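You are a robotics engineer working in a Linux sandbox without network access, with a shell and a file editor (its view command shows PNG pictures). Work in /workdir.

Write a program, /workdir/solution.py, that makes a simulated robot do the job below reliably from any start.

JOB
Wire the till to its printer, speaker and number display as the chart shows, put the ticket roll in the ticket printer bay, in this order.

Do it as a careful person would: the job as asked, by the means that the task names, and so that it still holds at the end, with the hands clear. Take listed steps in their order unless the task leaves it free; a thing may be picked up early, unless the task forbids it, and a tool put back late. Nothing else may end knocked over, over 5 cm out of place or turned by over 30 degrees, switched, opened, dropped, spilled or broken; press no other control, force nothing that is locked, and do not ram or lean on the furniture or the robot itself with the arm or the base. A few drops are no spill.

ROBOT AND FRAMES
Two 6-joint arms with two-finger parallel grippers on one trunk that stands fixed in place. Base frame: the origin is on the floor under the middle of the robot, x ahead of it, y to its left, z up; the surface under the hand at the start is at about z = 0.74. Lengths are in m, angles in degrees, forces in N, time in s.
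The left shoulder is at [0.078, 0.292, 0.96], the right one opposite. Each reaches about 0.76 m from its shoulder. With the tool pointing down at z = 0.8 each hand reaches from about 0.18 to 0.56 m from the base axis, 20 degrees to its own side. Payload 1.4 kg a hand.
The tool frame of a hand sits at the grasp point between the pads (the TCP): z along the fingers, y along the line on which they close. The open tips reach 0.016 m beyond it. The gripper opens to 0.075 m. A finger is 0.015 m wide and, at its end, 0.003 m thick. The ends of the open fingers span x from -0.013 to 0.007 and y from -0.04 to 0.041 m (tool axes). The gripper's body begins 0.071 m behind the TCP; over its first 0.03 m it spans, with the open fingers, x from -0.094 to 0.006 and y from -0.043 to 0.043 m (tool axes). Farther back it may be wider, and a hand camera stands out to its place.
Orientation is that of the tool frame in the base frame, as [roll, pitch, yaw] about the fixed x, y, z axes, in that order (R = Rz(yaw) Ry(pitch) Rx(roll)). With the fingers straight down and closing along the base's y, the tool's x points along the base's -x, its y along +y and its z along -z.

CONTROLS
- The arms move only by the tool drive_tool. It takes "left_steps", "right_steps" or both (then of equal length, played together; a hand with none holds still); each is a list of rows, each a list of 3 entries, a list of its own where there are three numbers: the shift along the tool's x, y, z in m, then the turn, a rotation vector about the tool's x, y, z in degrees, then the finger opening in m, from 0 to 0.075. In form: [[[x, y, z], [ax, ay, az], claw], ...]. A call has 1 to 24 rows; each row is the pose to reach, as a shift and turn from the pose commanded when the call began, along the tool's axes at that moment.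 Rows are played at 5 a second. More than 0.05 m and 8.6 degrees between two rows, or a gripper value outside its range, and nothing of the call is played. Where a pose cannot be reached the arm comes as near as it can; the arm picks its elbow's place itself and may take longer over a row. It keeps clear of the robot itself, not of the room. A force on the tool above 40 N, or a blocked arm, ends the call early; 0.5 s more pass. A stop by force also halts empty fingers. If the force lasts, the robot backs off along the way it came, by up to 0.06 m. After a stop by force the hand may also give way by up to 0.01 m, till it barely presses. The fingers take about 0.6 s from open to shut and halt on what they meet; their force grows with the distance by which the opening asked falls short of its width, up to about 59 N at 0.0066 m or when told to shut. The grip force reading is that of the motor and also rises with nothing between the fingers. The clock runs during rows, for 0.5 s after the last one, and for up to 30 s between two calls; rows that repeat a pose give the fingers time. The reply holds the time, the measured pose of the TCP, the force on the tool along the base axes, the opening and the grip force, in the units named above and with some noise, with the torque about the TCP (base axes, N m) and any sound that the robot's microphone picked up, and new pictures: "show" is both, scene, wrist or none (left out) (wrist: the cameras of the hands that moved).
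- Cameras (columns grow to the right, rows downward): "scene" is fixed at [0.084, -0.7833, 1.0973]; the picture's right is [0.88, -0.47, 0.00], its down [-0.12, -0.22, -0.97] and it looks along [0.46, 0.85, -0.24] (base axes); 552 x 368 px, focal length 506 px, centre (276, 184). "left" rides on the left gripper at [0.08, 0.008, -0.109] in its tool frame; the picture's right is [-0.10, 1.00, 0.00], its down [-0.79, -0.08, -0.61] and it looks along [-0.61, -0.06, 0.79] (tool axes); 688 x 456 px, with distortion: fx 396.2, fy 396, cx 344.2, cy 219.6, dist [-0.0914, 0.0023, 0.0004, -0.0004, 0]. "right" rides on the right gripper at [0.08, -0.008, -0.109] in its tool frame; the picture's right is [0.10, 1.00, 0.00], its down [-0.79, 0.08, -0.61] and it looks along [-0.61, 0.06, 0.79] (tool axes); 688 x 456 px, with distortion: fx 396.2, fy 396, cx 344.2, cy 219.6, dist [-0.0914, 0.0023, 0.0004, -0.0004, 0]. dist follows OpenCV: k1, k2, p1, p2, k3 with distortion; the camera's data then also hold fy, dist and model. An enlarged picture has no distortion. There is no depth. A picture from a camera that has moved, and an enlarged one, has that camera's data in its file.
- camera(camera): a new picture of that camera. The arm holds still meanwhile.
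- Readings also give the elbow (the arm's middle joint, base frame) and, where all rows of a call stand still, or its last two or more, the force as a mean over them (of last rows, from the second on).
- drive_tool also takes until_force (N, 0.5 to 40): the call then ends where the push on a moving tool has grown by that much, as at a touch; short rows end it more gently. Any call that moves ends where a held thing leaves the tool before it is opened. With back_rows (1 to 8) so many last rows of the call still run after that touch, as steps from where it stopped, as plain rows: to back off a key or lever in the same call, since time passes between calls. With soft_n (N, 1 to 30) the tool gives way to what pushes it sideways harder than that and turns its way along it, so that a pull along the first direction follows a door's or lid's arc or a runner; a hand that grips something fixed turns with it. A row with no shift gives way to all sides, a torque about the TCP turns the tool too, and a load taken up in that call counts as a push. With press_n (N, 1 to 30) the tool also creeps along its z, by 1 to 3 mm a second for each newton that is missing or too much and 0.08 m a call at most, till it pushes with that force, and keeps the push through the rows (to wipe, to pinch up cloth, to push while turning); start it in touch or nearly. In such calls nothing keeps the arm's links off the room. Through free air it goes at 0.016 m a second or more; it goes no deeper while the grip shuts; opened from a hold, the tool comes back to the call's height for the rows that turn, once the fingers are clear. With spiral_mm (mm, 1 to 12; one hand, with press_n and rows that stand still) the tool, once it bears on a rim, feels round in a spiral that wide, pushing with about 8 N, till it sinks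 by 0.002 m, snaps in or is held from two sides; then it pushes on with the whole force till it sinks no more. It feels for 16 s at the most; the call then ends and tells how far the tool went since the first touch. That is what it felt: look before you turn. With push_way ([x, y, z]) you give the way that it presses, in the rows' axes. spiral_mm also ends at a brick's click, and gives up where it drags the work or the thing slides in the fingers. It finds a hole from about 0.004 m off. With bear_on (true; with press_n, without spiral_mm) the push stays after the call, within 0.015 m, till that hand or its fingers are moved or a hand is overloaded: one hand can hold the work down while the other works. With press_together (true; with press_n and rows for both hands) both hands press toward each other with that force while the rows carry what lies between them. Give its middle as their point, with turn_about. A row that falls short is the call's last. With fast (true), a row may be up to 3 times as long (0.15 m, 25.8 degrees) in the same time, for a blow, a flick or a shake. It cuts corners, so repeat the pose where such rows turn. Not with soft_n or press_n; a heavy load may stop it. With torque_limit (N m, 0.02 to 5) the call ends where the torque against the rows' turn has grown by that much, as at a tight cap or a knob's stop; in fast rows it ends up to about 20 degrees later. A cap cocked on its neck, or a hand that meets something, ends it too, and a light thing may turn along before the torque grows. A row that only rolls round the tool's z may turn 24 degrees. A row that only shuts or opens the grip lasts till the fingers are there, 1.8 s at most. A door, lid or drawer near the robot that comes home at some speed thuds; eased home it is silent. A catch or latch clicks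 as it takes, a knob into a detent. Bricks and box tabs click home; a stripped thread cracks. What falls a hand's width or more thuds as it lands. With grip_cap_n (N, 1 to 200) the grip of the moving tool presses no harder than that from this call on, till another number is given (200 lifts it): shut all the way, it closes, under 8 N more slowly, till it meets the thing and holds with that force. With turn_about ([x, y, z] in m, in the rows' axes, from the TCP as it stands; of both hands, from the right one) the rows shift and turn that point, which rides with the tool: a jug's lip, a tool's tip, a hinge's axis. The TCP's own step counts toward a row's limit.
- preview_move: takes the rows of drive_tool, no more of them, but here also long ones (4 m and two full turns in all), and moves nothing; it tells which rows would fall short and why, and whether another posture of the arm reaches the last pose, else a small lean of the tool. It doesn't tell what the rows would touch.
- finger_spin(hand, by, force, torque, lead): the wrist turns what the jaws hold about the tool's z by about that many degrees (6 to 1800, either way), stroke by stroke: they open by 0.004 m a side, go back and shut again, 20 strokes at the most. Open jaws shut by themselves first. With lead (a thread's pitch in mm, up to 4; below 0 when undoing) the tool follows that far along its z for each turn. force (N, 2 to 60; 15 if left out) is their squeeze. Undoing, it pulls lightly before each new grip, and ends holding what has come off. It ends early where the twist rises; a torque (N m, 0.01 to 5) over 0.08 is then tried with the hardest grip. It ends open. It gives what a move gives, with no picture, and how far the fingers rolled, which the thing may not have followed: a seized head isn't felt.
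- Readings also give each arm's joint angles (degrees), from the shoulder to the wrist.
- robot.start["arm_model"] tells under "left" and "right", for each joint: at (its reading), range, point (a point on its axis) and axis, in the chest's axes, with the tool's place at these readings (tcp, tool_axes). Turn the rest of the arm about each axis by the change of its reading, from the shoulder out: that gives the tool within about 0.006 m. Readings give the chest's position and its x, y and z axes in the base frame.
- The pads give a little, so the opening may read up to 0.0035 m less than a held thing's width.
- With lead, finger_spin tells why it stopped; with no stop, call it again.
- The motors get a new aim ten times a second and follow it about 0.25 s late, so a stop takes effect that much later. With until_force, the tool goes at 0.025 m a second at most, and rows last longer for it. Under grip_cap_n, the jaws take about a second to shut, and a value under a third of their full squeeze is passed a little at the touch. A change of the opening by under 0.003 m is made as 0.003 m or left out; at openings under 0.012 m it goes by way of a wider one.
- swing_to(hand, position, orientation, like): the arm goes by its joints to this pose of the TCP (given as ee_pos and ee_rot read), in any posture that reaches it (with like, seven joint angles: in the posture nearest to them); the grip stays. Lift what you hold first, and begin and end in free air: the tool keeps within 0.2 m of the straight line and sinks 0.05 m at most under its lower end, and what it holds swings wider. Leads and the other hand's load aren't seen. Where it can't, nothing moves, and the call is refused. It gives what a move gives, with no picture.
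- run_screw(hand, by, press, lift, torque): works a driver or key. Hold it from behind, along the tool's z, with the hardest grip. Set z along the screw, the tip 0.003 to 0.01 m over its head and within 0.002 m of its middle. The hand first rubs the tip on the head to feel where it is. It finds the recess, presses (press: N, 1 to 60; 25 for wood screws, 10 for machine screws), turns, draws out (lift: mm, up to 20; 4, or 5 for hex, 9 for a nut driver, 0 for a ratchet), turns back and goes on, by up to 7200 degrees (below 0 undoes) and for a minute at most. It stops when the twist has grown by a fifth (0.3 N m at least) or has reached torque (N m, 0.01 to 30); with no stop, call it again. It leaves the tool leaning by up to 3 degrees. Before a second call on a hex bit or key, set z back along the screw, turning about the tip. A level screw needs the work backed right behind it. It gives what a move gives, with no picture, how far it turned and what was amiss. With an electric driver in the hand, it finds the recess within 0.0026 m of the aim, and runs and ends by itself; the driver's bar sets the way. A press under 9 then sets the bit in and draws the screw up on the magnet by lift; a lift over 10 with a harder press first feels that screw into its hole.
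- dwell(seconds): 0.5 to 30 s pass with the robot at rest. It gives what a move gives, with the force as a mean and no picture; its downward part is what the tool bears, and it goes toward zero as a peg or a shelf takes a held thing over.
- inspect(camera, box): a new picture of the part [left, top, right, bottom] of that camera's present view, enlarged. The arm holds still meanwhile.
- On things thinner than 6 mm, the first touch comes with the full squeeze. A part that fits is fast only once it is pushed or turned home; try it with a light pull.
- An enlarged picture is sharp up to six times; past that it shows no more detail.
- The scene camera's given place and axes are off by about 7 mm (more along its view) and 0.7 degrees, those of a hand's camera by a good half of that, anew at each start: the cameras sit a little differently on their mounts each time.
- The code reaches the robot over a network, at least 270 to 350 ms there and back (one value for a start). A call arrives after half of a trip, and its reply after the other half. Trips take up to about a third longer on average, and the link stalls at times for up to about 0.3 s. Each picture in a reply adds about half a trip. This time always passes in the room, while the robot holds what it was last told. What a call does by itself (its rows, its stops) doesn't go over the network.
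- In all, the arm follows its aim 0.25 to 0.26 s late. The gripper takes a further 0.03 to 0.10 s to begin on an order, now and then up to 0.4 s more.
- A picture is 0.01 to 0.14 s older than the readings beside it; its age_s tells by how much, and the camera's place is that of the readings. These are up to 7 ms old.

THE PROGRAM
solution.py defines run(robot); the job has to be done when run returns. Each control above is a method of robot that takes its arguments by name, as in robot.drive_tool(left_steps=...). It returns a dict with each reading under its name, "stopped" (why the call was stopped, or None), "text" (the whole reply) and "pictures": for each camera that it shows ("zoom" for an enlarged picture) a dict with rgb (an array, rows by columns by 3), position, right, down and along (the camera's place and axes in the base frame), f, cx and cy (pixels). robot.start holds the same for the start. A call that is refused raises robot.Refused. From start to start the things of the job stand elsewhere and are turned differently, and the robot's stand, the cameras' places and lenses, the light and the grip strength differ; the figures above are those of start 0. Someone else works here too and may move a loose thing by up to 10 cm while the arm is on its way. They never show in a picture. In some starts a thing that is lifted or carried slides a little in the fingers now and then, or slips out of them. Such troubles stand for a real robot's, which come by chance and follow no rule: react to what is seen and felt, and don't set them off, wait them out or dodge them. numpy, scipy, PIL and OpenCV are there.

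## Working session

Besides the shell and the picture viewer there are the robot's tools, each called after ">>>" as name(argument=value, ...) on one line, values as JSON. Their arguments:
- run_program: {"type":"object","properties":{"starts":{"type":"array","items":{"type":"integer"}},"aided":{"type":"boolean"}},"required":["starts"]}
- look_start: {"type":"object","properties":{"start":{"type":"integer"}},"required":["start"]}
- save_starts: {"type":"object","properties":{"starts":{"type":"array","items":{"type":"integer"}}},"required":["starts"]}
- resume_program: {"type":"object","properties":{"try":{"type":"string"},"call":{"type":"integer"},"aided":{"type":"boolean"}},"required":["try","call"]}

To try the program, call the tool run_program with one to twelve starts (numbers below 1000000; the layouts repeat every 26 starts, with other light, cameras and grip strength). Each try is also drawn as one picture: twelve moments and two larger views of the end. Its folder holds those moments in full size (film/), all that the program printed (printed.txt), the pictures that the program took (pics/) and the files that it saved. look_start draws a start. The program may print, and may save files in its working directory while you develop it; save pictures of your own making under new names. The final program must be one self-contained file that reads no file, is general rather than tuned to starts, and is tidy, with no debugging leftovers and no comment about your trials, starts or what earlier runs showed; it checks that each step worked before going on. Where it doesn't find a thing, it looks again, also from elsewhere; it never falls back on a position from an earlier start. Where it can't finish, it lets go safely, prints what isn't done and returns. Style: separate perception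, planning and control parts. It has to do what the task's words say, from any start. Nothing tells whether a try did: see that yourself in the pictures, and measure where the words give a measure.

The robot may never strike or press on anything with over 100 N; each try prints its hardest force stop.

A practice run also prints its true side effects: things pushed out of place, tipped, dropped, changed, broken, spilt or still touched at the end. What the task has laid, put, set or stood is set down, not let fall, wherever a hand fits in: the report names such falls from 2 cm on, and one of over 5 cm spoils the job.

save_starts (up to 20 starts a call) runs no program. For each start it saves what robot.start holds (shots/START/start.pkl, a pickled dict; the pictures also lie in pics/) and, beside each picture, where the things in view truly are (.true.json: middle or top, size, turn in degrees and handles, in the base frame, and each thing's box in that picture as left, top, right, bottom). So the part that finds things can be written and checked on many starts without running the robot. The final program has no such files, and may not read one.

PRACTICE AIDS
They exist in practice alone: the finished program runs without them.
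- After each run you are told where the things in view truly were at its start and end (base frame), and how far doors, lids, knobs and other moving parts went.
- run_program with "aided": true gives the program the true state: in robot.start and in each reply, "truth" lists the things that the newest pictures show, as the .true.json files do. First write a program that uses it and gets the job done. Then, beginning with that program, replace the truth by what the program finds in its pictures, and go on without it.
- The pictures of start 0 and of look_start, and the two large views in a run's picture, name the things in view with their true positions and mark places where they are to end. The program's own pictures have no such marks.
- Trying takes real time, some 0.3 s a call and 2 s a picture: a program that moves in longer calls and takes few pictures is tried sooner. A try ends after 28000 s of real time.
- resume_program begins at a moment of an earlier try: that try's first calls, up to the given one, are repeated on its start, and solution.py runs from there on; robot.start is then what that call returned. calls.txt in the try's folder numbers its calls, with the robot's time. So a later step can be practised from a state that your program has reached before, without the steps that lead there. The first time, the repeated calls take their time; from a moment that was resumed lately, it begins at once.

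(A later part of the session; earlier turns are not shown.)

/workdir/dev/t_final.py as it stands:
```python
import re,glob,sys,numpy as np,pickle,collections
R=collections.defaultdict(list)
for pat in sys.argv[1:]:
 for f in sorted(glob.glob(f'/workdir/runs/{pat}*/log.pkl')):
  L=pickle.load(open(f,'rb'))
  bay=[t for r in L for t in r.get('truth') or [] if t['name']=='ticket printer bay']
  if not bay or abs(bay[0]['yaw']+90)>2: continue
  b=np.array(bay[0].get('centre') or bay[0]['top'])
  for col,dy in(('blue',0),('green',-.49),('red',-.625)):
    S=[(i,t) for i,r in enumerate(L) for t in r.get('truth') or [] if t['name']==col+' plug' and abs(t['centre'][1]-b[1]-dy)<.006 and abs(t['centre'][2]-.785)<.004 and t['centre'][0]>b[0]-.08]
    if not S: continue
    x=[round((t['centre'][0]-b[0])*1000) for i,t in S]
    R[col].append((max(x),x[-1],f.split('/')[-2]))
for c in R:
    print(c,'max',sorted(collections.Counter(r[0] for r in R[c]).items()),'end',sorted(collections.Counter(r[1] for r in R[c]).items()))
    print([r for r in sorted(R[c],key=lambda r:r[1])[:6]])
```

View /workdir/dev/m0.png

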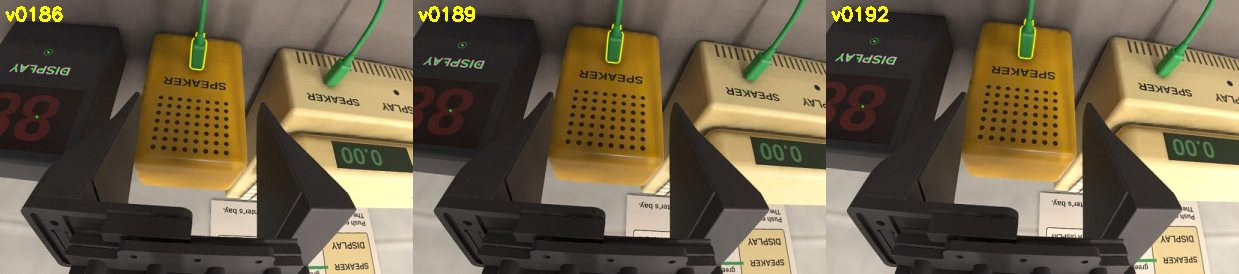

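>>> run_program(starts=[96,97,98,99,101,102,103,104,105,106,107,108], aided=true)

```text
start 96: the program ran to its end; ended at 462 s after 334 calls; force stops 0; side effects: none; picture: runs/035_start96/film.png
truly, at the start (base frame, m): blue lead middle [0.324, 0.074, 0.743]; blue plug middle [0.418, -0.013, 0.746], turned -91.0 degrees; blue plug middle [0.422, 0.157, 0.746], turned -91.0 degrees; green lead middle [0.297, -0.176, 0.743]; green plug middle [0.366, -0.102, 0.746], turned -82.0 degrees; green plug middle [0.383, -0.231, 0.746], turned -82.0 degrees; red lead middle [0.304, -0.236, 0.742]; red plug middle [0.42, -0.055, 0.746], turned -86.0 degrees; red plug middle [0.444, -0.399, 0.746], turned -86.0 degrees; ticket roll middle [0.533, 0.474, 0.773], turned 26.0 degrees; ticket printer bay top [0.584, 0.21, 0.82], turned -90.0 degrees
truly, at the end (base frame, m): blue lead middle [0.426, 0.129, 0.766]; blue plug middle [0.516, 0.045, 0.785], turned -90.0 degrees; blue plug middle [0.524, 0.21, 0.785], turned -90.0 degrees; green lead middle [0.444, -0.214, 0.778]; green plug middle [0.517, -0.145, 0.785], turned -90.0 degrees; green plug middle [0.524, -0.28, 0.785], turned -90.0 degrees; red lead middle [0.393, -0.243, 0.757]; red plug middle [0.514, -0.065, 0.785], turned -90.0 degrees; red plug middle [0.522, -0.415, 0.785], turned -90.0 degrees; ticket roll middle [0.584, 0.209, 0.849], turned 90.0 degrees; ticket printer bay top [0.584, 0.21, 0.82], turned -90.0 degrees; roll holder middle [0.533, 0.473, 0.745], turned 26.0 degrees
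[47] Plugged the blue lead into the printer.
[89] Plugged the blue lead into the till.
[139] Plugged the green lead into the speaker.
[184] Plugged the green lead into the till.
[233] Plugged the red lead into the display.
[272] Plugged the red lead into the till.
[334] The job is done.
[334] real time 723 cpu 45

start 97: the program ran to its end; ended at 496 s after 335 calls; force stops 0; side effects: none; picture: runs/035_start97/film.png
truly, at the start (base frame, m): blue lead middle [0.36, 0.221, 0.743]; blue plug middle [0.397, 0.099, 0.746], turned -122.0 degrees; blue plug middle [0.486, 0.243, 0.746], turned -122.0 degrees; green lead middle [0.314, -0.049, 0.743]; green plug middle [0.396, 0.01, 0.746], turned -94.0 degrees; green plug middle [0.386, -0.12, 0.746], turned -94.0 degrees; red lead middle [0.256, -0.131, 0.74]; red plug middle [0.378, 0.046, 0.746], turned -88.0 degrees; red plug middle [0.391, -0.299, 0.746], turned -88.0 degrees; ticket roll middle [0.38, 0.4, 0.773], turned 80.0 degrees; ticket printer bay top [0.584, 0.31, 0.82], turned -90.0 degrees; roll holder middle [0.381, 0.4, 0.745], turned 80.0 degrees
truly, at the end (base frame, m): blue lead middle [0.425, 0.221, 0.768]; blue plug middle [0.509, 0.13, 0.785], turned -88.0 degrees; blue plug middle [0.523, 0.31, 0.785], turned -90.0 degrees; green lead middle [0.443, -0.122, 0.777]; green plug middle [0.524, -0.18, 0.785], turned -90.0 degrees; red lead middle [0.389, -0.153, 0.757]; red plug middle [0.514, 0.02, 0.785], turned -87.0 degrees; red plug middle [0.521, -0.315, 0.785], turned -90.0 degrees; ticket roll middle [0.584, 0.31, 0.849], turned 90.0 degrees; ticket printer bay top [0.584, 0.31, 0.82], turned -90.0 degrees; roll holder middle [0.381, 0.4, 0.745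], turned 80.0 degrees
[45] Plugged the blue lead into the printer.
[88] Plugged the blue lead into the till.
[137] Plugged the green lead into the speaker.
[179] Plugged the green lead into the till.
[228] Plugged the red lead into the display.
[271] Plugged the red lead into the till.
[335] The job is done.
[335] real time 767 cpu 46

start 98: the program ran to its end; ended at 681 s after 466 calls; force stops 0; side effects: none; picture: runs/035_start98/film.png
truly, at the start (base frame, m): blue lead middle [0.277, 0.095, 0.743]; blue plug middle [0.402, 0.038, 0.746], turned -68.0 degrees; blue plug middle [0.339, 0.196, 0.746], turned -68.0 degrees; green lead middle [0.243, -0.035, 0.744]; green plug middle [0.327, 0.021, 0.746], turned -96.0 degrees; green plug middle [0.313, -0.108, 0.746], turned -96.0 degrees; red lead middle [0.293, -0.226, 0.742]; red plug middle [0.41, -0.045, 0.746], turned -86.0 degrees; red plug middle [0.433, -0.39, 0.746], turned -86.0 degrees; ticket roll middle [0.534, 0.416, 0.773], turned 134.0 degrees; ticket printer bay top [0.534, 0.26, 0.82], turned -90.0 degrees; roll holder middle [0.534, 0.416, 0.745], turned 134.0 degrees
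truly, at the end (base frame, m): blue lead middle [0.403, 0.188, 0.766]; blue plug middle [0.518, 0.097, 0.785], turned -98.0 degrees; blue plug middle [0.474, 0.26, 0.785], turned -90.0 degrees; green lead middle [0.408, -0.154, 0.777]; green plug middle [0.474, -0.23, 0.785], turned -90.0 degrees; red lead middle [0.365, -0.178, 0.757]; red plug middle [0.5, -0.011, 0.785], turned -99.0 degrees; red plug middle [0.472, -0.365, 0.785], turned -90.0 degrees; ticket roll middle [0.536, 0.258, 0.849], turned 90.0 degrees; ticket printer bay top [0.534, 0.26, 0.82], turned -90.0 degrees; roll holder middle [0.535, 0.416, 0.745], turned 134.0 degrees
[46] Plugged the blue lead into the printer.
[89] Plugged the blue lead into the till.
[158] Trying again, as the green plug is held too short to go home.
[210] Plugged the green lead into the speaker.
[296] Plugged the green lead into the till.
[348] Plugged the red lead into the till.
[391] Plugged the red lead into the display.
[466] The job is done.
[466] real time 1035 cpu 64

start 99: the program ran to its end; ended at 459 s after 337 calls; force stops 0; side effects: none; picture: runs/035_start99/film.png
truly, at the start (base frame, m): blue lead middle [0.279, 0.023, 0.743]; blue plug middle [0.395, -0.032, 0.746], turned -74.0 degrees; blue plug middle [0.348, 0.131, 0.746], turned -74.0 degrees; green lead middle [0.291, -0.22, 0.743]; green plug middle [0.362, -0.146, 0.746], turned -81.0 degrees; green plug middle [0.372, -0.268, 0.746], turned -75.0 degrees; red lead middle [0.285, -0.239, 0.742]; red plug middle [0.433, -0.08, 0.746], turned -87.0 degrees; red plug middle [0.4, -0.422, 0.746], turned -98.0 degrees; ticket roll middle [0.501, 0.326, 0.773], turned 2.0 degrees; ticket printer bay top [0.534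, 0.16, 0.82], turned -90.0 degrees; roll holder middle [0.501, 0.325, 0.745], turned 2.0 degrees; cream till middle [0.651, -0.106, 0.808], turned -93.0 degrees
truly, at the end (base frame, m): blue lead middle [0.385, 0.076, 0.766]; blue plug middle [0.483, -0.008, 0.785], turned -93.0 degrees; blue plug middle [0.473, 0.16, 0.785], turned -90.0 degrees; green lead middle [0.397, -0.262, 0.777]; green plug middle [0.474, -0.198, 0.785], turned -93.0 degrees; green plug middle [0.474, -0.33, 0.785], turned -90.0 degrees; red lead middle [0.349, -0.29, 0.757]; red plug middle [0.476, -0.119, 0.785], turned -89.0 degrees; red plug middle [0.472, -0.465, 0.785], turned -90.0 degrees; ticket roll middle [0.535, 0.16, 0.849], turned -90.0 degrees; ticket printer bay top [0.534, 0.16, 0.82], turned -90.0 degrees; roll holder middle [0.5, 0.325, 0.745], turned 2.0 degrees
[47] Plugged the blue lead into the printer.
[91] Plugged the blue lead into the till.
[140] Plugged the green lead into the speaker.
[183] Plugged the green lead into the till.
[232] Plugged the red lead into the display.
[273] Plugged the red lead into the till.
[337] The job is done.
[337] real time 766 cpu 45

start 101: the program ran to its end; ended at 561 s after 367 calls; force stops 0; side effects: none; picture: runs/035_start101/film.png
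truly, at the start (base frame, m): blue lead middle [0.364, 0.031, 0.743]; blue plug middle [0.401, -0.091, 0.746], turned -121.0 degrees; blue plug middle [0.49, 0.054, 0.746], turned -122.0 degrees; green lead middle [0.323, -0.259, 0.743]; green plug middle [0.414, -0.207, 0.746], turned -102.0 degrees; green plug middle [0.386, -0.334, 0.746], turned -102.0 degrees; red lead middle [0.284, -0.4, 0.742]; red plug middle [0.341, -0.193, 0.746], turned -69.0 degrees; red plug middle [0.467, -0.514, 0.746], turned -69.0 degrees; ticket roll middle [0.362, 0.329, 0.773], turned -65.0 degrees; ticket printer bay top [0.584, 0.11, 0.82], turned -90.0 degrees; roll holder middle [0.362, 0.328, 0.745], turned -65.0 degrees
truly, at the end (base frame, m): blue lead middle [0.436, 0.022, 0.767]; blue plug middle [0.534, -0.065, 0.785], turned -93.0 degrees; blue plug middle [0.524, 0.11, 0.785], turned -90.0 degrees; green lead middle [0.447, -0.321, 0.777]; green plug middle [0.525, -0.254, 0.785], turned -93.0 degrees; green plug middle [0.524, -0.38, 0.785], turned -90.0 degrees; red lead middle [0.398, -0.343, 0.757]; red plug middle [0.528, -0.174, 0.785], turned -93.0 degrees; red plug middle [0.52, -0.515, 0.785], turned -90.0 degrees; ticket roll middle [0.585, 0.109, 0.849], turned -90.0 degrees; ticket printer bay top [0.584, 0.11, 0.82], turned -90.0 degrees; roll holder middle [0.362, 0.329, 0.745], turned -65.0 degrees
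[61] Plugged the blue lead into the printer.
[105] Plugged the blue lead into the till.
[158] Plugged the green lead into the speaker.
[199] Plugged the green lead into the till.
[253] Plugged the red lead into the display.
[297] Plugged the red lead into the till.
[367] The job is done.
[367] real time 825 cpu 50

start 102: the program ran to its end; ended at 581 s after 399 calls; force stops 0; side effects: none; picture: runs/035_start102/film.png
truly, at the start (base frame, m): blue lead middle [0.339, 0.394, 0.743]; blue plug middle [0.443, 0.32, 0.746], turned -84.0 degrees; blue plug middle [0.425, 0.489, 0.746], turned -84.0 degrees; green lead middle [0.368, 0.073, 0.743]; green plug middle [0.436, 0.148, 0.746], turned -82.0 degrees; green plug middle [0.455, 0.02, 0.746], turned -82.0 degrees; red lead middle [0.283, 0.035, 0.742]; red plug middle [0.335, 0.243, 0.746], turned -68.0 degrees; red plug middle [0.467, -0.076, 0.746], turned -67.0 degrees; ticket roll middle [0.478, 0.389, 0.773], turned 151.0 degrees; ticket printer bay top [0.584, 0.46, 0.82], turned -90.0 degrees; roll holder middle [0.478, 0.39, 0.745], turned 151.0 degrees
truly, at the end (base frame, m): blue lead middle [0.431, 0.375, 0.767]; blue plug middle [0.524, 0.29, 0.785], turned -90.0 degrees; blue plug middle [0.524, 0.46, 0.785], turned -90.0 degrees; green lead middle [0.447, 0.035, 0.777]; red lead middle [0.396, 0.006, 0.757]; red plug middle [0.522, 0.18, 0.785], turned -90.0 degrees; red plug middle [0.522, -0.165, 0.785], turned -90.0 degrees; ticket roll middle [0.583, 0.459, 0.849], turned 90.0 degrees; ticket printer bay top [0.584, 0.46, 0.82], turned -90.0 degrees; roll holder middle [0.478, 0.39, 0.745], turned 151.0 degrees
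[43] Plugged the blue lead into the till.
[98] Plugged the blue lead into the printer.
[152] Plugged the green lead into the speaker.
[196] Plugged the green lead into the till.
[261] Plugged the red lead into the display.
[283] Trying again, as the red plug is not where it was.
[326] Plugged the red lead into the till.
[399] The job is done.
[399] real time 881 cpu 56

start 103: the program ran to its end; ended at 622 s after 421 calls; force stops 0; side effects: none; picture: runs/035_start103/film.png
truly, at the start (base frame, m): blue lead middle [0.295, 0.197, 0.743]; blue plug middle [0.413, 0.131, 0.746], turned -74.0 degrees; blue plug middle [0.365, 0.294, 0.746], turned -74.0 degrees; green lead middle [0.217, 0.062, 0.744]; green plug middle [0.297, 0.124, 0.746], turned -92.0 degrees; green plug middle [0.293, -0.006, 0.746], turned -92.0 degrees; red lead middle [0.25, -0.148, 0.742]; red plug middle [0.336, 0.049, 0.746], turned -77.0 degrees; red plug middle [0.415, -0.287, 0.746], turned -77.0 degrees; ticket roll middle [0.475, 0.546, 0.773], turned 58.0 degrees; roll holder middle [0.475, 0.546, 0.745], turned 58.0 degrees; cream till middle [0.641, 0.091, 0.808], turned -96.0 degrees
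truly, at the end (base frame, m): blue lead middle [0.382, 0.293, 0.766]; blue plug middle [0.477, 0.198, 0.785], turned -96.0 degrees; blue plug middle [0.473, 0.36, 0.785], turned -90.0 degrees; green lead middle [0.391, -0.06, 0.777]; green plug middle [0.459, 0.009, 0.785], turned -96.0 degrees; green plug middle [0.473, -0.13, 0.785], turned -90.0 degrees; red lead middle [0.347, -0.083, 0.757]; red plug middle [0.465, 0.089, 0.785], turned -96.0 degrees; red plug middle [0.472, -0.265, 0.785], turned -90.0 degrees; ticket roll middle [0.535, 0.36, 0.849], turned 90.0 degrees; ticket printer bay top [0.534, 0.36, 0.82], turned -90.0 degrees; roll holder middle [0.475, 0.545, 0.745], turned 58.0 degrees
[45] Plugged the blue lead into the printer.
[88] Plugged the blue lead into the till.
[162] Plugged the green lead into the speaker.
[249] Plugged the green lead into the till.
[303] Plugged the red lead into the till.
[346] Plugged the red lead into the display.
[421] The job is done.
[421] real time 941 cpu 55

start 104: the program ran to its end; ended at 493 s after 347 calls; force stops 0; side effects: none; picture: runs/035_start104/film.png
truly, at the start (base frame, m): blue lead middle [0.355, 0.242, 0.743]; blue plug middle [0.43, 0.139, 0.746], turned -102.0 degrees; blue plug middle [0.465, 0.305, 0.746], turned -102.0 degrees; green lead middle [0.318, -0.036, 0.744]; green plug middle [0.416, -0.01, 0.746], turned -115.0 degrees; green plug middle [0.361, -0.127, 0.746], turned -114.0 degrees; red lead middle [0.335, -0.114, 0.743]; red plug middle [0.448, 0.067, 0.746], turned -86.0 degrees; red plug middle [0.48, -0.275, 0.746], turned -87.0 degrees; ticket roll middle [0.442, 0.464, 0.773], turned -27.0 degrees; ticket printer bay top [0.584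, 0.31, 0.82], turned -90.0 degrees; roll holder middle [0.442, 0.464, 0.745], turned -27.0 degrees; cream till middle [0.686, 0.071, 0.808], turned -85.0 degrees
truly, at the end (base frame, m): blue lead middle [0.422, 0.226, 0.767]; blue plug middle [0.506, 0.144, 0.785], turned -85.0 degrees; blue plug middle [0.523, 0.31, 0.785], turned -90.0 degrees; green lead middle [0.448, -0.113, 0.772]; green plug middle [0.524, -0.045, 0.785], turned -85.0 degrees; green plug middle [0.524, -0.18, 0.785], turned -90.0 degrees; red lead middle [0.411, -0.178, 0.761]; red plug middle [0.515, 0.034, 0.785], turned -84.0 degrees; red plug middle [0.522, -0.315, 0.785], turned -90.0 degrees; ticket roll middle [0.584, 0.31, 0.849], turned -90.0 degrees; ticket printer bay top [0.584, 0.31, 0.82], turned -90.0 degrees; roll holder middle [0.442, 0.464, 0.745], turned -27.0 degrees
[47] Plugged the blue lead into the printer.
[91] Plugged the blue lead into the till.
[143] Plugged the green lead into the speaker.
[189] Plugged the green lead into the till.
[240] Plugged the red lead into the display.
[281] Plugged the red lead into the till.
[347] The job is done.
[347] real time 785 cpu 48

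start 105: the program ran to its end; ended at 533 s after 363 calls; force stops 0; side effects: none; picture: runs/035_start105/film.png
truly, at the start (base frame, m): blue lead middle [0.395, 0.258, 0.743]; blue plug middle [0.465, 0.151, 0.746], turned -105.0 degrees; green lead middle [0.353, -0.106, 0.743]; green plug middle [0.425, -0.034, 0.746], turned -85.0 degrees; green plug middle [0.437, -0.163, 0.746], turned -85.0 degrees; red lead middle [0.213, -0.141, 0.72]; red plug middle [0.344, 0.022, 0.746], turned -94.0 degrees; red plug middle [0.322, -0.321, 0.747], turned -93.0 degrees; ticket roll middle [0.495, 0.435, 0.773], turned 15.0 degrees; roll holder middle [0.495, 0.435, 0.745], turned 15.0 degrees
truly, at the end (base frame, m): blue lead middle [0.42, 0.122, 0.768]; blue plug middle [0.499, 0.032, 0.785], turned -85.0 degrees; blue plug middle [0.523, 0.21, 0.785], turned -90.0 degrees; green lead middle [0.442, -0.222, 0.777]; green plug middle [0.516, -0.157, 0.785], turned -85.0 degrees; green plug middle [0.524, -0.28, 0.785], turned -90.0 degrees; red lead middle [0.385, -0.254, 0.757]; red plug middle [0.506, -0.078, 0.785], turned -85.0 degrees; red plug middle [0.521, -0.415, 0.785], turned -90.0 degrees; ticket roll middle [0.583, 0.211, 0.849], turned -90.0 degrees; ticket printer bay top [0.584, 0.21, 0.82], turned -90.0 degrees
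[46] Plugged the blue lead into the till.
[90] Plugged the blue lead into the printer.
[141] Plugged the green lead into the speaker.
[185] Plugged the green lead into the till.
[256] Plugged the red lead into the display.
[295] Plugged the red lead into the till.
[363] The job is done.
[363] real time 851 cpu 47

start 106: the program ran to its end; ended at 503 s after 351 calls; force stops 0; side effects: none; picture: runs/035_start106/film.png
truly, at the start (base frame, m): blue lead middle [0.3, 0.289, 0.743]; blue plug middle [0.378, 0.188, 0.746], turned -100.0 degrees; blue plug middle [0.409, 0.355, 0.746], turned -101.0 degrees; green lead middle [0.334, -0.162, 0.743]; green plug middle [0.372, -0.068, 0.746], turned -62.0 degrees; green plug middle [0.433, -0.183, 0.746], turned -62.0 degrees; red lead middle [0.28, -0.154, 0.742]; red plug middle [0.399, 0.025, 0.746], turned -87.0 degrees; red plug middle [0.417, -0.32, 0.746], turned -87.0 degrees; ticket roll middle [0.448, 0.442, 0.773], turned 132.0 degrees; ticket printer bay top [0.534, 0.31, 0.82], turned -90.0 degrees; roll holder middle [0.449, 0.442, 0.745], turned 132.0 degrees; cream till middle [0.642, 0.038, 0.808], turned -96.0 degrees
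truly, at the end (base frame, m): blue lead middle [0.383, 0.23, 0.766]; blue plug middle [0.48, 0.146, 0.785], turned -96.0 degrees; blue plug middle [0.473, 0.31, 0.785], turned -90.0 degrees; green lead middle [0.392, -0.11, 0.778]; green plug middle [0.46, -0.043, 0.785], turned -96.0 degrees; green plug middle [0.474, -0.18, 0.785], turned -90.0 degrees; red lead middle [0.346, -0.134, 0.757]; red plug middle [0.466, 0.037, 0.785], turned -97.0 degrees; red plug middle [0.472, -0.315, 0.785], turned -90.0 degrees; ticket roll middle [0.535, 0.309, 0.849], turned 90.0 degrees; ticket printer bay top [0.534, 0.31, 0.82], turned -90.0 degrees; roll holder middle [0.448, 0.443, 0.745], turned 132.0 degrees
[47] Plugged the blue lead into the till.
[90] Plugged the blue lead into the printer.
[142] Plugged the green lead into the speaker.
[186] Plugged the green lead into the till.
[235] Plugged the red lead into the till.
[276] Plugged the red lead into the display.
[351] The job is done.
[351] real time 812 cpu 50

start 107: the program ran to its end; ended at 536 s after 347 calls; force stops 0; side effects: none; picture: runs/035_start107/film.png
truly, at the start (base frame, m): blue lead middle [0.308, -0.029, 0.743]; blue plug middle [0.394, -0.124, 0.746], turned -96.0 degrees; blue plug middle [0.412, 0.045, 0.746], turned -96.0 degrees; green lead middle [0.314, -0.271, 0.743]; green plug middle [0.351, -0.176, 0.746], turned -61.0 degrees; green plug middle [0.412, -0.293, 0.746], turned -62.0 degrees; red lead middle [0.265, -0.351, 0.742]; red plug middle [0.423, -0.205, 0.746], turned -97.0 degrees; red plug middle [0.36, -0.543, 0.746], turned -100.0 degrees; ticket roll middle [0.332, 0.216, 0.773], turned -68.0 degrees; ticket printer bay top [0.534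, 0.06, 0.82], turned -90.0 degrees; roll holder middle [0.331, 0.216, 0.745], turned -68.0 degrees; cream till middle [0.647, -0.198, 0.808], turned -92.0 degrees
truly, at the end (base frame, m): blue lead middle [0.382, -0.021, 0.766]; blue plug middle [0.478, -0.102, 0.785], turned -92.0 degrees; blue plug middle [0.473, 0.06, 0.785], turned -90.0 degrees; green lead middle [0.397, -0.36, 0.777]; green plug middle [0.472, -0.292, 0.785], turned -92.0 degrees; green plug middle [0.474, -0.43, 0.785], turned -90.0 degrees; red lead middle [0.348, -0.385, 0.757]; red plug middle [0.472, -0.212, 0.785], turned -92.0 degrees; red plug middle [0.471, -0.565, 0.785], turned -90.0 degrees; ticket roll middle [0.533, 0.06, 0.849], turned -90.0 degrees; ticket printer bay top [0.534, 0.06, 0.82], turned -90.0 degrees; roll holder middle [0.331, 0.217, 0.745], turned -68.0 degrees; cream till middle [0.647, -0.198, 0.808], turned -92.0 degrees
[56] Plugged the blue lead into the printer.
[99] Plugged the blue lead into the till.
[152] Plugged the green lead into the speaker.
[191] Plugged the green lead into the till.
[239] Plugged the red lead into the till.
[281] Plugged the red lead into the display.
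[347] The job is done.
[347] real time 839 cpu 46

start 108: the program ran to its end; ended at 489 s after 340 calls; force stops 0; side effects: none; picture: runs/035_start108/film.png
truly, at the start (base frame, m): blue lead middle [0.331, 0.229, 0.743]; blue plug middle [0.417, 0.134, 0.746], turned -96.0 degrees; blue plug middle [0.436, 0.303, 0.746], turned -96.0 degrees; green lead middle [0.338, -0.155, 0.743]; green plug middle [0.399, -0.074, 0.746], turned -77.0 degrees; green plug middle [0.428, -0.201, 0.746], turned -77.0 degrees; red lead middle [0.294, -0.169, 0.742]; red plug middle [0.43, -0.002, 0.746], turned -93.0 degrees; red plug middle [0.415, -0.347, 0.746], turned -93.0 degrees; ticket roll middle [0.441, 0.448, 0.773], turned -103.0 degrees; ticket printer bay top [0.534, 0.26, 0.82], turned -90.0 degrees; roll holder middle [0.441, 0.448, 0.745], turned -103.0 degrees
truly, at the end (base frame, m): blue lead middle [0.396, 0.17, 0.767]; blue plug middle [0.503, 0.085, 0.785], turned -95.0 degrees; blue plug middle [0.473, 0.26, 0.785], turned -90.0 degrees; green lead middle [0.405, -0.163, 0.777]; green plug middle [0.49, -0.105, 0.785], turned -94.0 degrees; green plug middle [0.474, -0.23, 0.785], turned -90.0 degrees; red lead middle [0.357, -0.19, 0.757]; red plug middle [0.494, -0.025, 0.785], turned -95.0 degrees; red plug middle [0.472, -0.365, 0.785], turned -90.0 degrees; ticket roll middle [0.533, 0.26, 0.849], turned -90.0 degrees; ticket printer bay top [0.534, 0.26, 0.82], turned -90.0 degrees; roll holder middle [0.441, 0.448, 0.745], turned -103.0 degrees
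[43] Plugged the blue lead into the till.
[86] Plugged the blue lead into the printer.
[135] Plugged the green lead into the speaker.
[177] Plugged the green lead into the till.
[229] Plugged the red lead into the display.
[269] Plugged the red lead into the till.
[340] The job is done.
[340] real time 756 cpu 50
```

```bash
cd /workdir && ls && cat dev/build.sh && cp -r src keep/src_035 && ls keep && python dev/t_final.py 035 | tail -50
```

```text
__pycache__
dev
keep
pics
runs
shots
solution.py
src
start0
#!/bin/bash
# usage: build.sh [tail.py]
cd /workdir; cat src/*.py $@ > solution.py; python -m py_compile solution.py && wc -l solution.py
src_024
src_028
src_030
src_031
src_032
src_033
src_035
v022.py
blue max [(-61, 6), (-60, 6)] end [(-61, 8), (-60, 4)]
[(-61, -61, '035_start103'), (-61, -61, '035_start104'), (-60, -61, '035_start105'), (-61, -61, '035_start106'), (-61, -61, '035_start107'), (-61, -61, '035_start108')]
green max [(-61, 1), (-60, 11)] end [(-61, 1), (-60, 11)]
[(-61, -61, '035_start103'), (-60, -60, '035_start101'), (-60, -60, '035_start102'), (-60, -60, '035_start104'), (-60, -60, '035_start105'), (-60, -60, '035_start106')]
red max [(-64, 1), (-63, 3), (-62, 8)] end [(-64, 1), (-63, 3), (-62, 8)]
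[(-64, -64, '035_start101'), (-63, -63, '035_start105'), (-63, -63, '035_start107'), (-63, -63, '035_start97'), (-62, -62, '035_start102'), (-62, -62, '035_start103')]
```

```bash
cd /workdir && wc -l src/*.py && cat src/90_job.py
```

```text
   143 src/10_base.py
   188 src/20_models.py
    47 src/25_plugs.py
   138 src/30_camera.py
   291 src/40_world.py
   264 src/50_outlines.py
   162 src/55_roll.py
   250 src/70_planning.py
   217 src/80_control.py
   309 src/84_plugging.py
   150 src/86_loading.py
   149 src/90_job.py
  2308 total


# ======================================================================================
# The job
# ======================================================================================

def if_possible(action):
    """Does something that the job can go on without."""
    try:
        action()
    except Trouble as trouble:
        print(f"Going on, though {trouble}.")


class Job:
    """Shares the work out between the arms, checks each step and tries again where it has not worked."""

    def __init__(self, robot):
        row = find_row([Picture(data) for data in robot.start["pictures"].values()])
        self.bench, self.setbacks = Bench(), Counter()
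        self.arms = [Arm(robot, hand, row, self.bench) for hand in HANDS]

    def use(self, arm):
        """Readies an arm for work: it learns what the other has seen, and the other makes room."""
        for other in self.arms:
            if other is not arm:
                arm.bearings.learn_from(other.bearings)
                if_possible(other.park)
        return arm

    def arm_for(self, port):
        """The arm to plug into a port: the one that faces it best, till it has failed there a few times."""
        def demerit(arm):
            socket = arm.bearings.socket(port)
            skew = abs(wrapped(heading_of(socket) - arm.planner.azimuth(socket[:3, 3])))
            return not any(arm.planner.plugging_tilts(port)), self.setbacks[arm, port] // 3, skew

        return min(self.arms, key=demerit)

    def find_ends(self, ports):
        """As many loose ends of a lead as it has empty ports, or those that can be found."""
        lead, ends = ports[0].lead, []
        places = ((0.14, 0), (0.24, 0), (0.06, 0), (0.14, 0.15), (0.14, -0.15), (0.32, 0.1), (0.32, -0.1))
        for (back, side), port in itertools.product(places, ports):
            arm = self.use(self.arm_for(port))
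            ends += arm.survey(lead, carry(arm.bearings.socket(port), (-back, side, -SOCKET_V * MM)), 0.33)
            ends.sort(key=lambda end: end.plug is None)
            ends = [end for i, end in enumerate(ends)
                    if all(np.linalg.norm(end.middle - other.middle) > 0.05 for other in ends[:i])]
            if len(ends) >= len(ports):
                break
        if not ends:
            raise Hopeless(f"no loose {lead.colour} plug is to be seen")
        return ends[:len(ports)]

    def pair_up(self, ports, ends):
        """The port to fill next and its loose end, such that the lead's ends move apart and do not cross."""
        def distance(port, end):
            return np.linalg.norm(self.arms[0].bearings.socket(port)[:3, 3] - end.middle)

        if len(ends) < 2:
            return min(ports, key=lambda port: distance(port, ends[0])), ends[0]
        ends = min(ends, ends[::-1], key=lambda two: np.hypot(*map(distance, ports, two)))
        first = int(distance(ports[1], ends[0]) > distance(ports[0], ends[1]))
        return ports[first], ends[first]

    def wire(self, lead):
        """Plugs in both ends of a lead, and looks at them. Tells whether both are home."""
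        ports = Port("till", lead), Port(lead.device, lead)
        unconfirmed = list(ports)
        while unconfirmed and all(sum(self.setbacks[arm, port] for arm in self.arms) < 12 for port in ports):
            empty = [port for port in ports if port not in self.bench.filled]
            port, work = (empty or unconfirmed)[0], None
            try:
                port, end = self.pair_up(empty, self.find_ends(empty)) if empty else (port, None)
                work = Plugging(self.use(self.arm_for(port)), port)
                if empty:
                    work.plug_in(end)
                    print(f"Plugged {port}.")
                    unconfirmed = list(ports)
                else:
                    work.confirm()
                    unconfirmed.remove(port)
            except Trouble as trouble:
                print(f"Trying again, as {trouble}.")
                self.setbacks[self.arm_for(port), port] += 3 if isinstance(trouble, Hopeless) else 1
                if work:
                    if_possible(work.let_go)
        return not unconfirmed

    def roll_arm(self):
        return min(self.arms, key=lambda arm: (not any(arm.planner.loading_tilts()), arm.hand != "left"))

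    def find_roll(self):
        """Looks for the roll, first where it was last known to be, and notes its pose."""
        arm, bench = self.use(self.roll_arm()), self.bench
        seat, lumps = arm.bearings.seat(), []
        last = [] if bench.holder is None else [arm.pose if bench.roll is None else bench.roll, seat]
        views = [((*pose[:2, 3], min(pose[2, 3], seat[2, 3])), 0.25) for pose in last]
        views += [(carry(arm.bearings.device("printer"), (-back, side, ROLL_RADIUS)), 0.34)
                  for side in (0.14, -0.1, 0.3, -0.35) for back in (0.08, -0.02, 0.18, 0.28)]
        while views:
            target, distance = views.pop(0)
            picture = arm.look_at(np.array(target), distance)
            if picture is None:
                continue
            for finder in (roll_on_table, roll_on_printer):
                roll = finder(picture, arm.bearings)
                if roll is not None:
                    bench.clutter = {lead: lead_points(picture, lead) for lead in LEADS}
                    bench.roll, bench.holder = roll, bench.holder if last else roll
                    return roll
            for lump in lumps_on_table(picture, whiteness(picture, arm.bearings), arm.bearings):
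                if all(np.linalg.norm(lump - other) > 0.06 for other in lumps):
                    lumps.append(lump)
                    views.insert(0, (lump, 0.25))
        raise Hopeless("the roll is not to be seen")

    def load_roll(self):
        """Puts the roll in the bay, and looks at it. Tells whether it stands there."""
        setbacks = 0
        while setbacks < 12:
            work = Loading(self.roll_arm())
            try:
                if "printer" not in self.use(work.arm).bearings.studied:
                    work.arm.study(Port("printer", LEADS[0]))
                roll = self.find_roll()
                if is_seated(roll, work.bearings):
                    return True
                setbacks += 1
                work.load(roll)
            except Trouble as trouble:
                print(f"Trying again, as {trouble}.")
                setbacks += 3 if isinstance(trouble, Hopeless) else 1
                if_possible(work.let_go)
        return False


def run(robot):
    """Does the steps in their order, then goes through them once more to see that each still holds."""
    job = Job(robot)
    steps = [(f"wiring the till to the {lead.device}", partial(job.wire, lead)) for lead in LEADS]
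    steps.append(("putting the roll in the bay", job.load_roll))
    if_possible(job.find_roll)
    undone = [name for name, _ in itertools.dropwhile(lambda step: step[1](), steps)]
    undone = undone or [name for name, step in steps if not step()]
    for arm in job.arms:
        if_possible(arm.park)
    print(f"Not done: {', '.join(undone)}." if undone else "The job is done.")
```

```bash
cd /workdir && cat dev/t_final.py && ls runs/035_start101 && grep -n -i "SEATED" runs/035_start101/debug.txt | head -30; cat runs/035_start101/printed.txt | tail -30
```

```text
import re,glob,sys,numpy as np,pickle,collections
R=collections.defaultdict(list)
for pat in sys.argv[1:]:
 for f in sorted(glob.glob(f'/workdir/runs/{pat}*/log.pkl')):
  L=pickle.load(open(f,'rb'))
  bay=[t for r in L for t in r.get('truth') or [] if t['name']=='ticket printer bay']
  if not bay or abs(bay[0]['yaw']+90)>2: continue
  b=np.array(bay[0].get('centre') or bay[0]['top'])
  for col,dy in(('blue',0),('green',-.49),('red',-.625)):
    S=[(i,t) for i,r in enumerate(L) for t in r.get('truth') or [] if t['name']==col+' plug' and abs(t['centre'][1]-b[1]-dy)<.006 and abs(t['centre'][2]-.785)<.004 and t['centre'][0]>b[0]-.08]
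    if not S: continue
    x=[round((t['centre'][0]-b[0])*1000) for i,t in S]
    R[col].append((max(x),x[-1],f.split('/')[-2]))
for c in R:
    print(c,'max',sorted(collections.Counter(r[0] for r in R[c]).items()),'end',sorted(collections.Counter(r[1] for r in R[c]).items()))
    print([r for r in sorted(R[c],key=lambda r:r[1])[:6]])
calls.txt
debug.txt
film
film.png
log.pkl
pics
printed.txt
solution.py
v0000.jpg
v0003.jpg
v0006.jpg
v0009.jpg
v0012.jpg
v0017.jpg
v0022.jpg
v0025.jpg
v0033.jpg
v0038.jpg
v0040.jpg
v0046.jpg
v0047.jpg
v0049.jpg
v0051.jpg
v0053.jpg
v0066.jpg
v0069.jpg
v0072.jpg
v0080.jpg
v0085.jpg
v0087.jpg
v0093.jpg
v0094.jpg
v0096.jpg
v0098.jpg
v0109.jpg
v0115.jpg
v0120.jpg
v0123.jpg
v0126.jpg
v0134.jpg
v0139.jpg
v0141.jpg
v0147.jpg
v0148.jpg
v0150.jpg
v0162.jpg
v0165.jpg
v0173.jpg
v0178.jpg
v0180.jpg
v0186.jpg
v0187.jpg
v0189.jpg
v0191.jpg
v0203.jpg
v0206.jpg
v0209.jpg
v0212.jpg
v0215.jpg
v0218.jpg
v0221.jpg
v0228.jpg
v0233.jpg
v0235.jpg
v0241.jpg
v0242.jpg
v0244.jpg
v0246.jpg
v0257.jpg
v0260.jpg
v0263.jpg
v0271.jpg
v0276.jpg
v0278.jpg
v0284.jpg
v0285.jpg
v0287.jpg
v0289.jpg
v0301.jpg
v0304.jpg
v0309.jpg
v0313.jpg
v0315.jpg
v0317.jpg
v0322.jpg
v0325.jpg
v0327.jpg
v0329.jpg
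v0336.jpg
v0341.jpg
v0346.jpg
v0351.jpg
v0354.jpg
v0357.jpg
v0360.jpg
v0365.jpg
83:[109]   SEATED blue 1.00 [-0.7 -0.2  0.9] out 0.1
85:[115]   SEATED blue 0.98 [-0.8 -0.   0.7] out -0.4
149:[203]   SEATED green 0.98 [ 0.6  0.2 -1. ] out 0.0
151:[206]   SEATED green 1.00 [ 1.9  0.3 -1.9] out -0.3
223:[301]   SEATED red 1.00 [ 1.7  0.2 -1.5] out -0.5
225:[304]   SEATED red 0.99 [ 0.3  0.3 -1.3] out 1.1
256:[341]   SEATED blue 1.00 [-0.4 -0.2  0.6] out 0.2
258:[346]   SEATED blue 1.00 [-0.9 -0.   0.7] out -0.4
260:[351]   SEATED green 0.98 [ 1.   0.2 -1.4] out 0.2
262:[354]   SEATED green 0.95 [ 1.9  0.3 -1.8] out -0.2
264:[357]   SEATED red 0.99 [ 1.9  0.2 -1.6] out -0.5
266:[360]   SEATED red 1.00 [-0.2  0.2 -0.9] out 1.0
[61] Plugged the blue lead into the printer.
[105] Plugged the blue lead into the till.
[158] Plugged the green lead into the speaker.
[199] Plugged the green lead into the till.
[253] Plugged the red lead into the display.
[297] Plugged the red lead into the till.
[367] The job is done.
[367] real time 825 cpu 50
```

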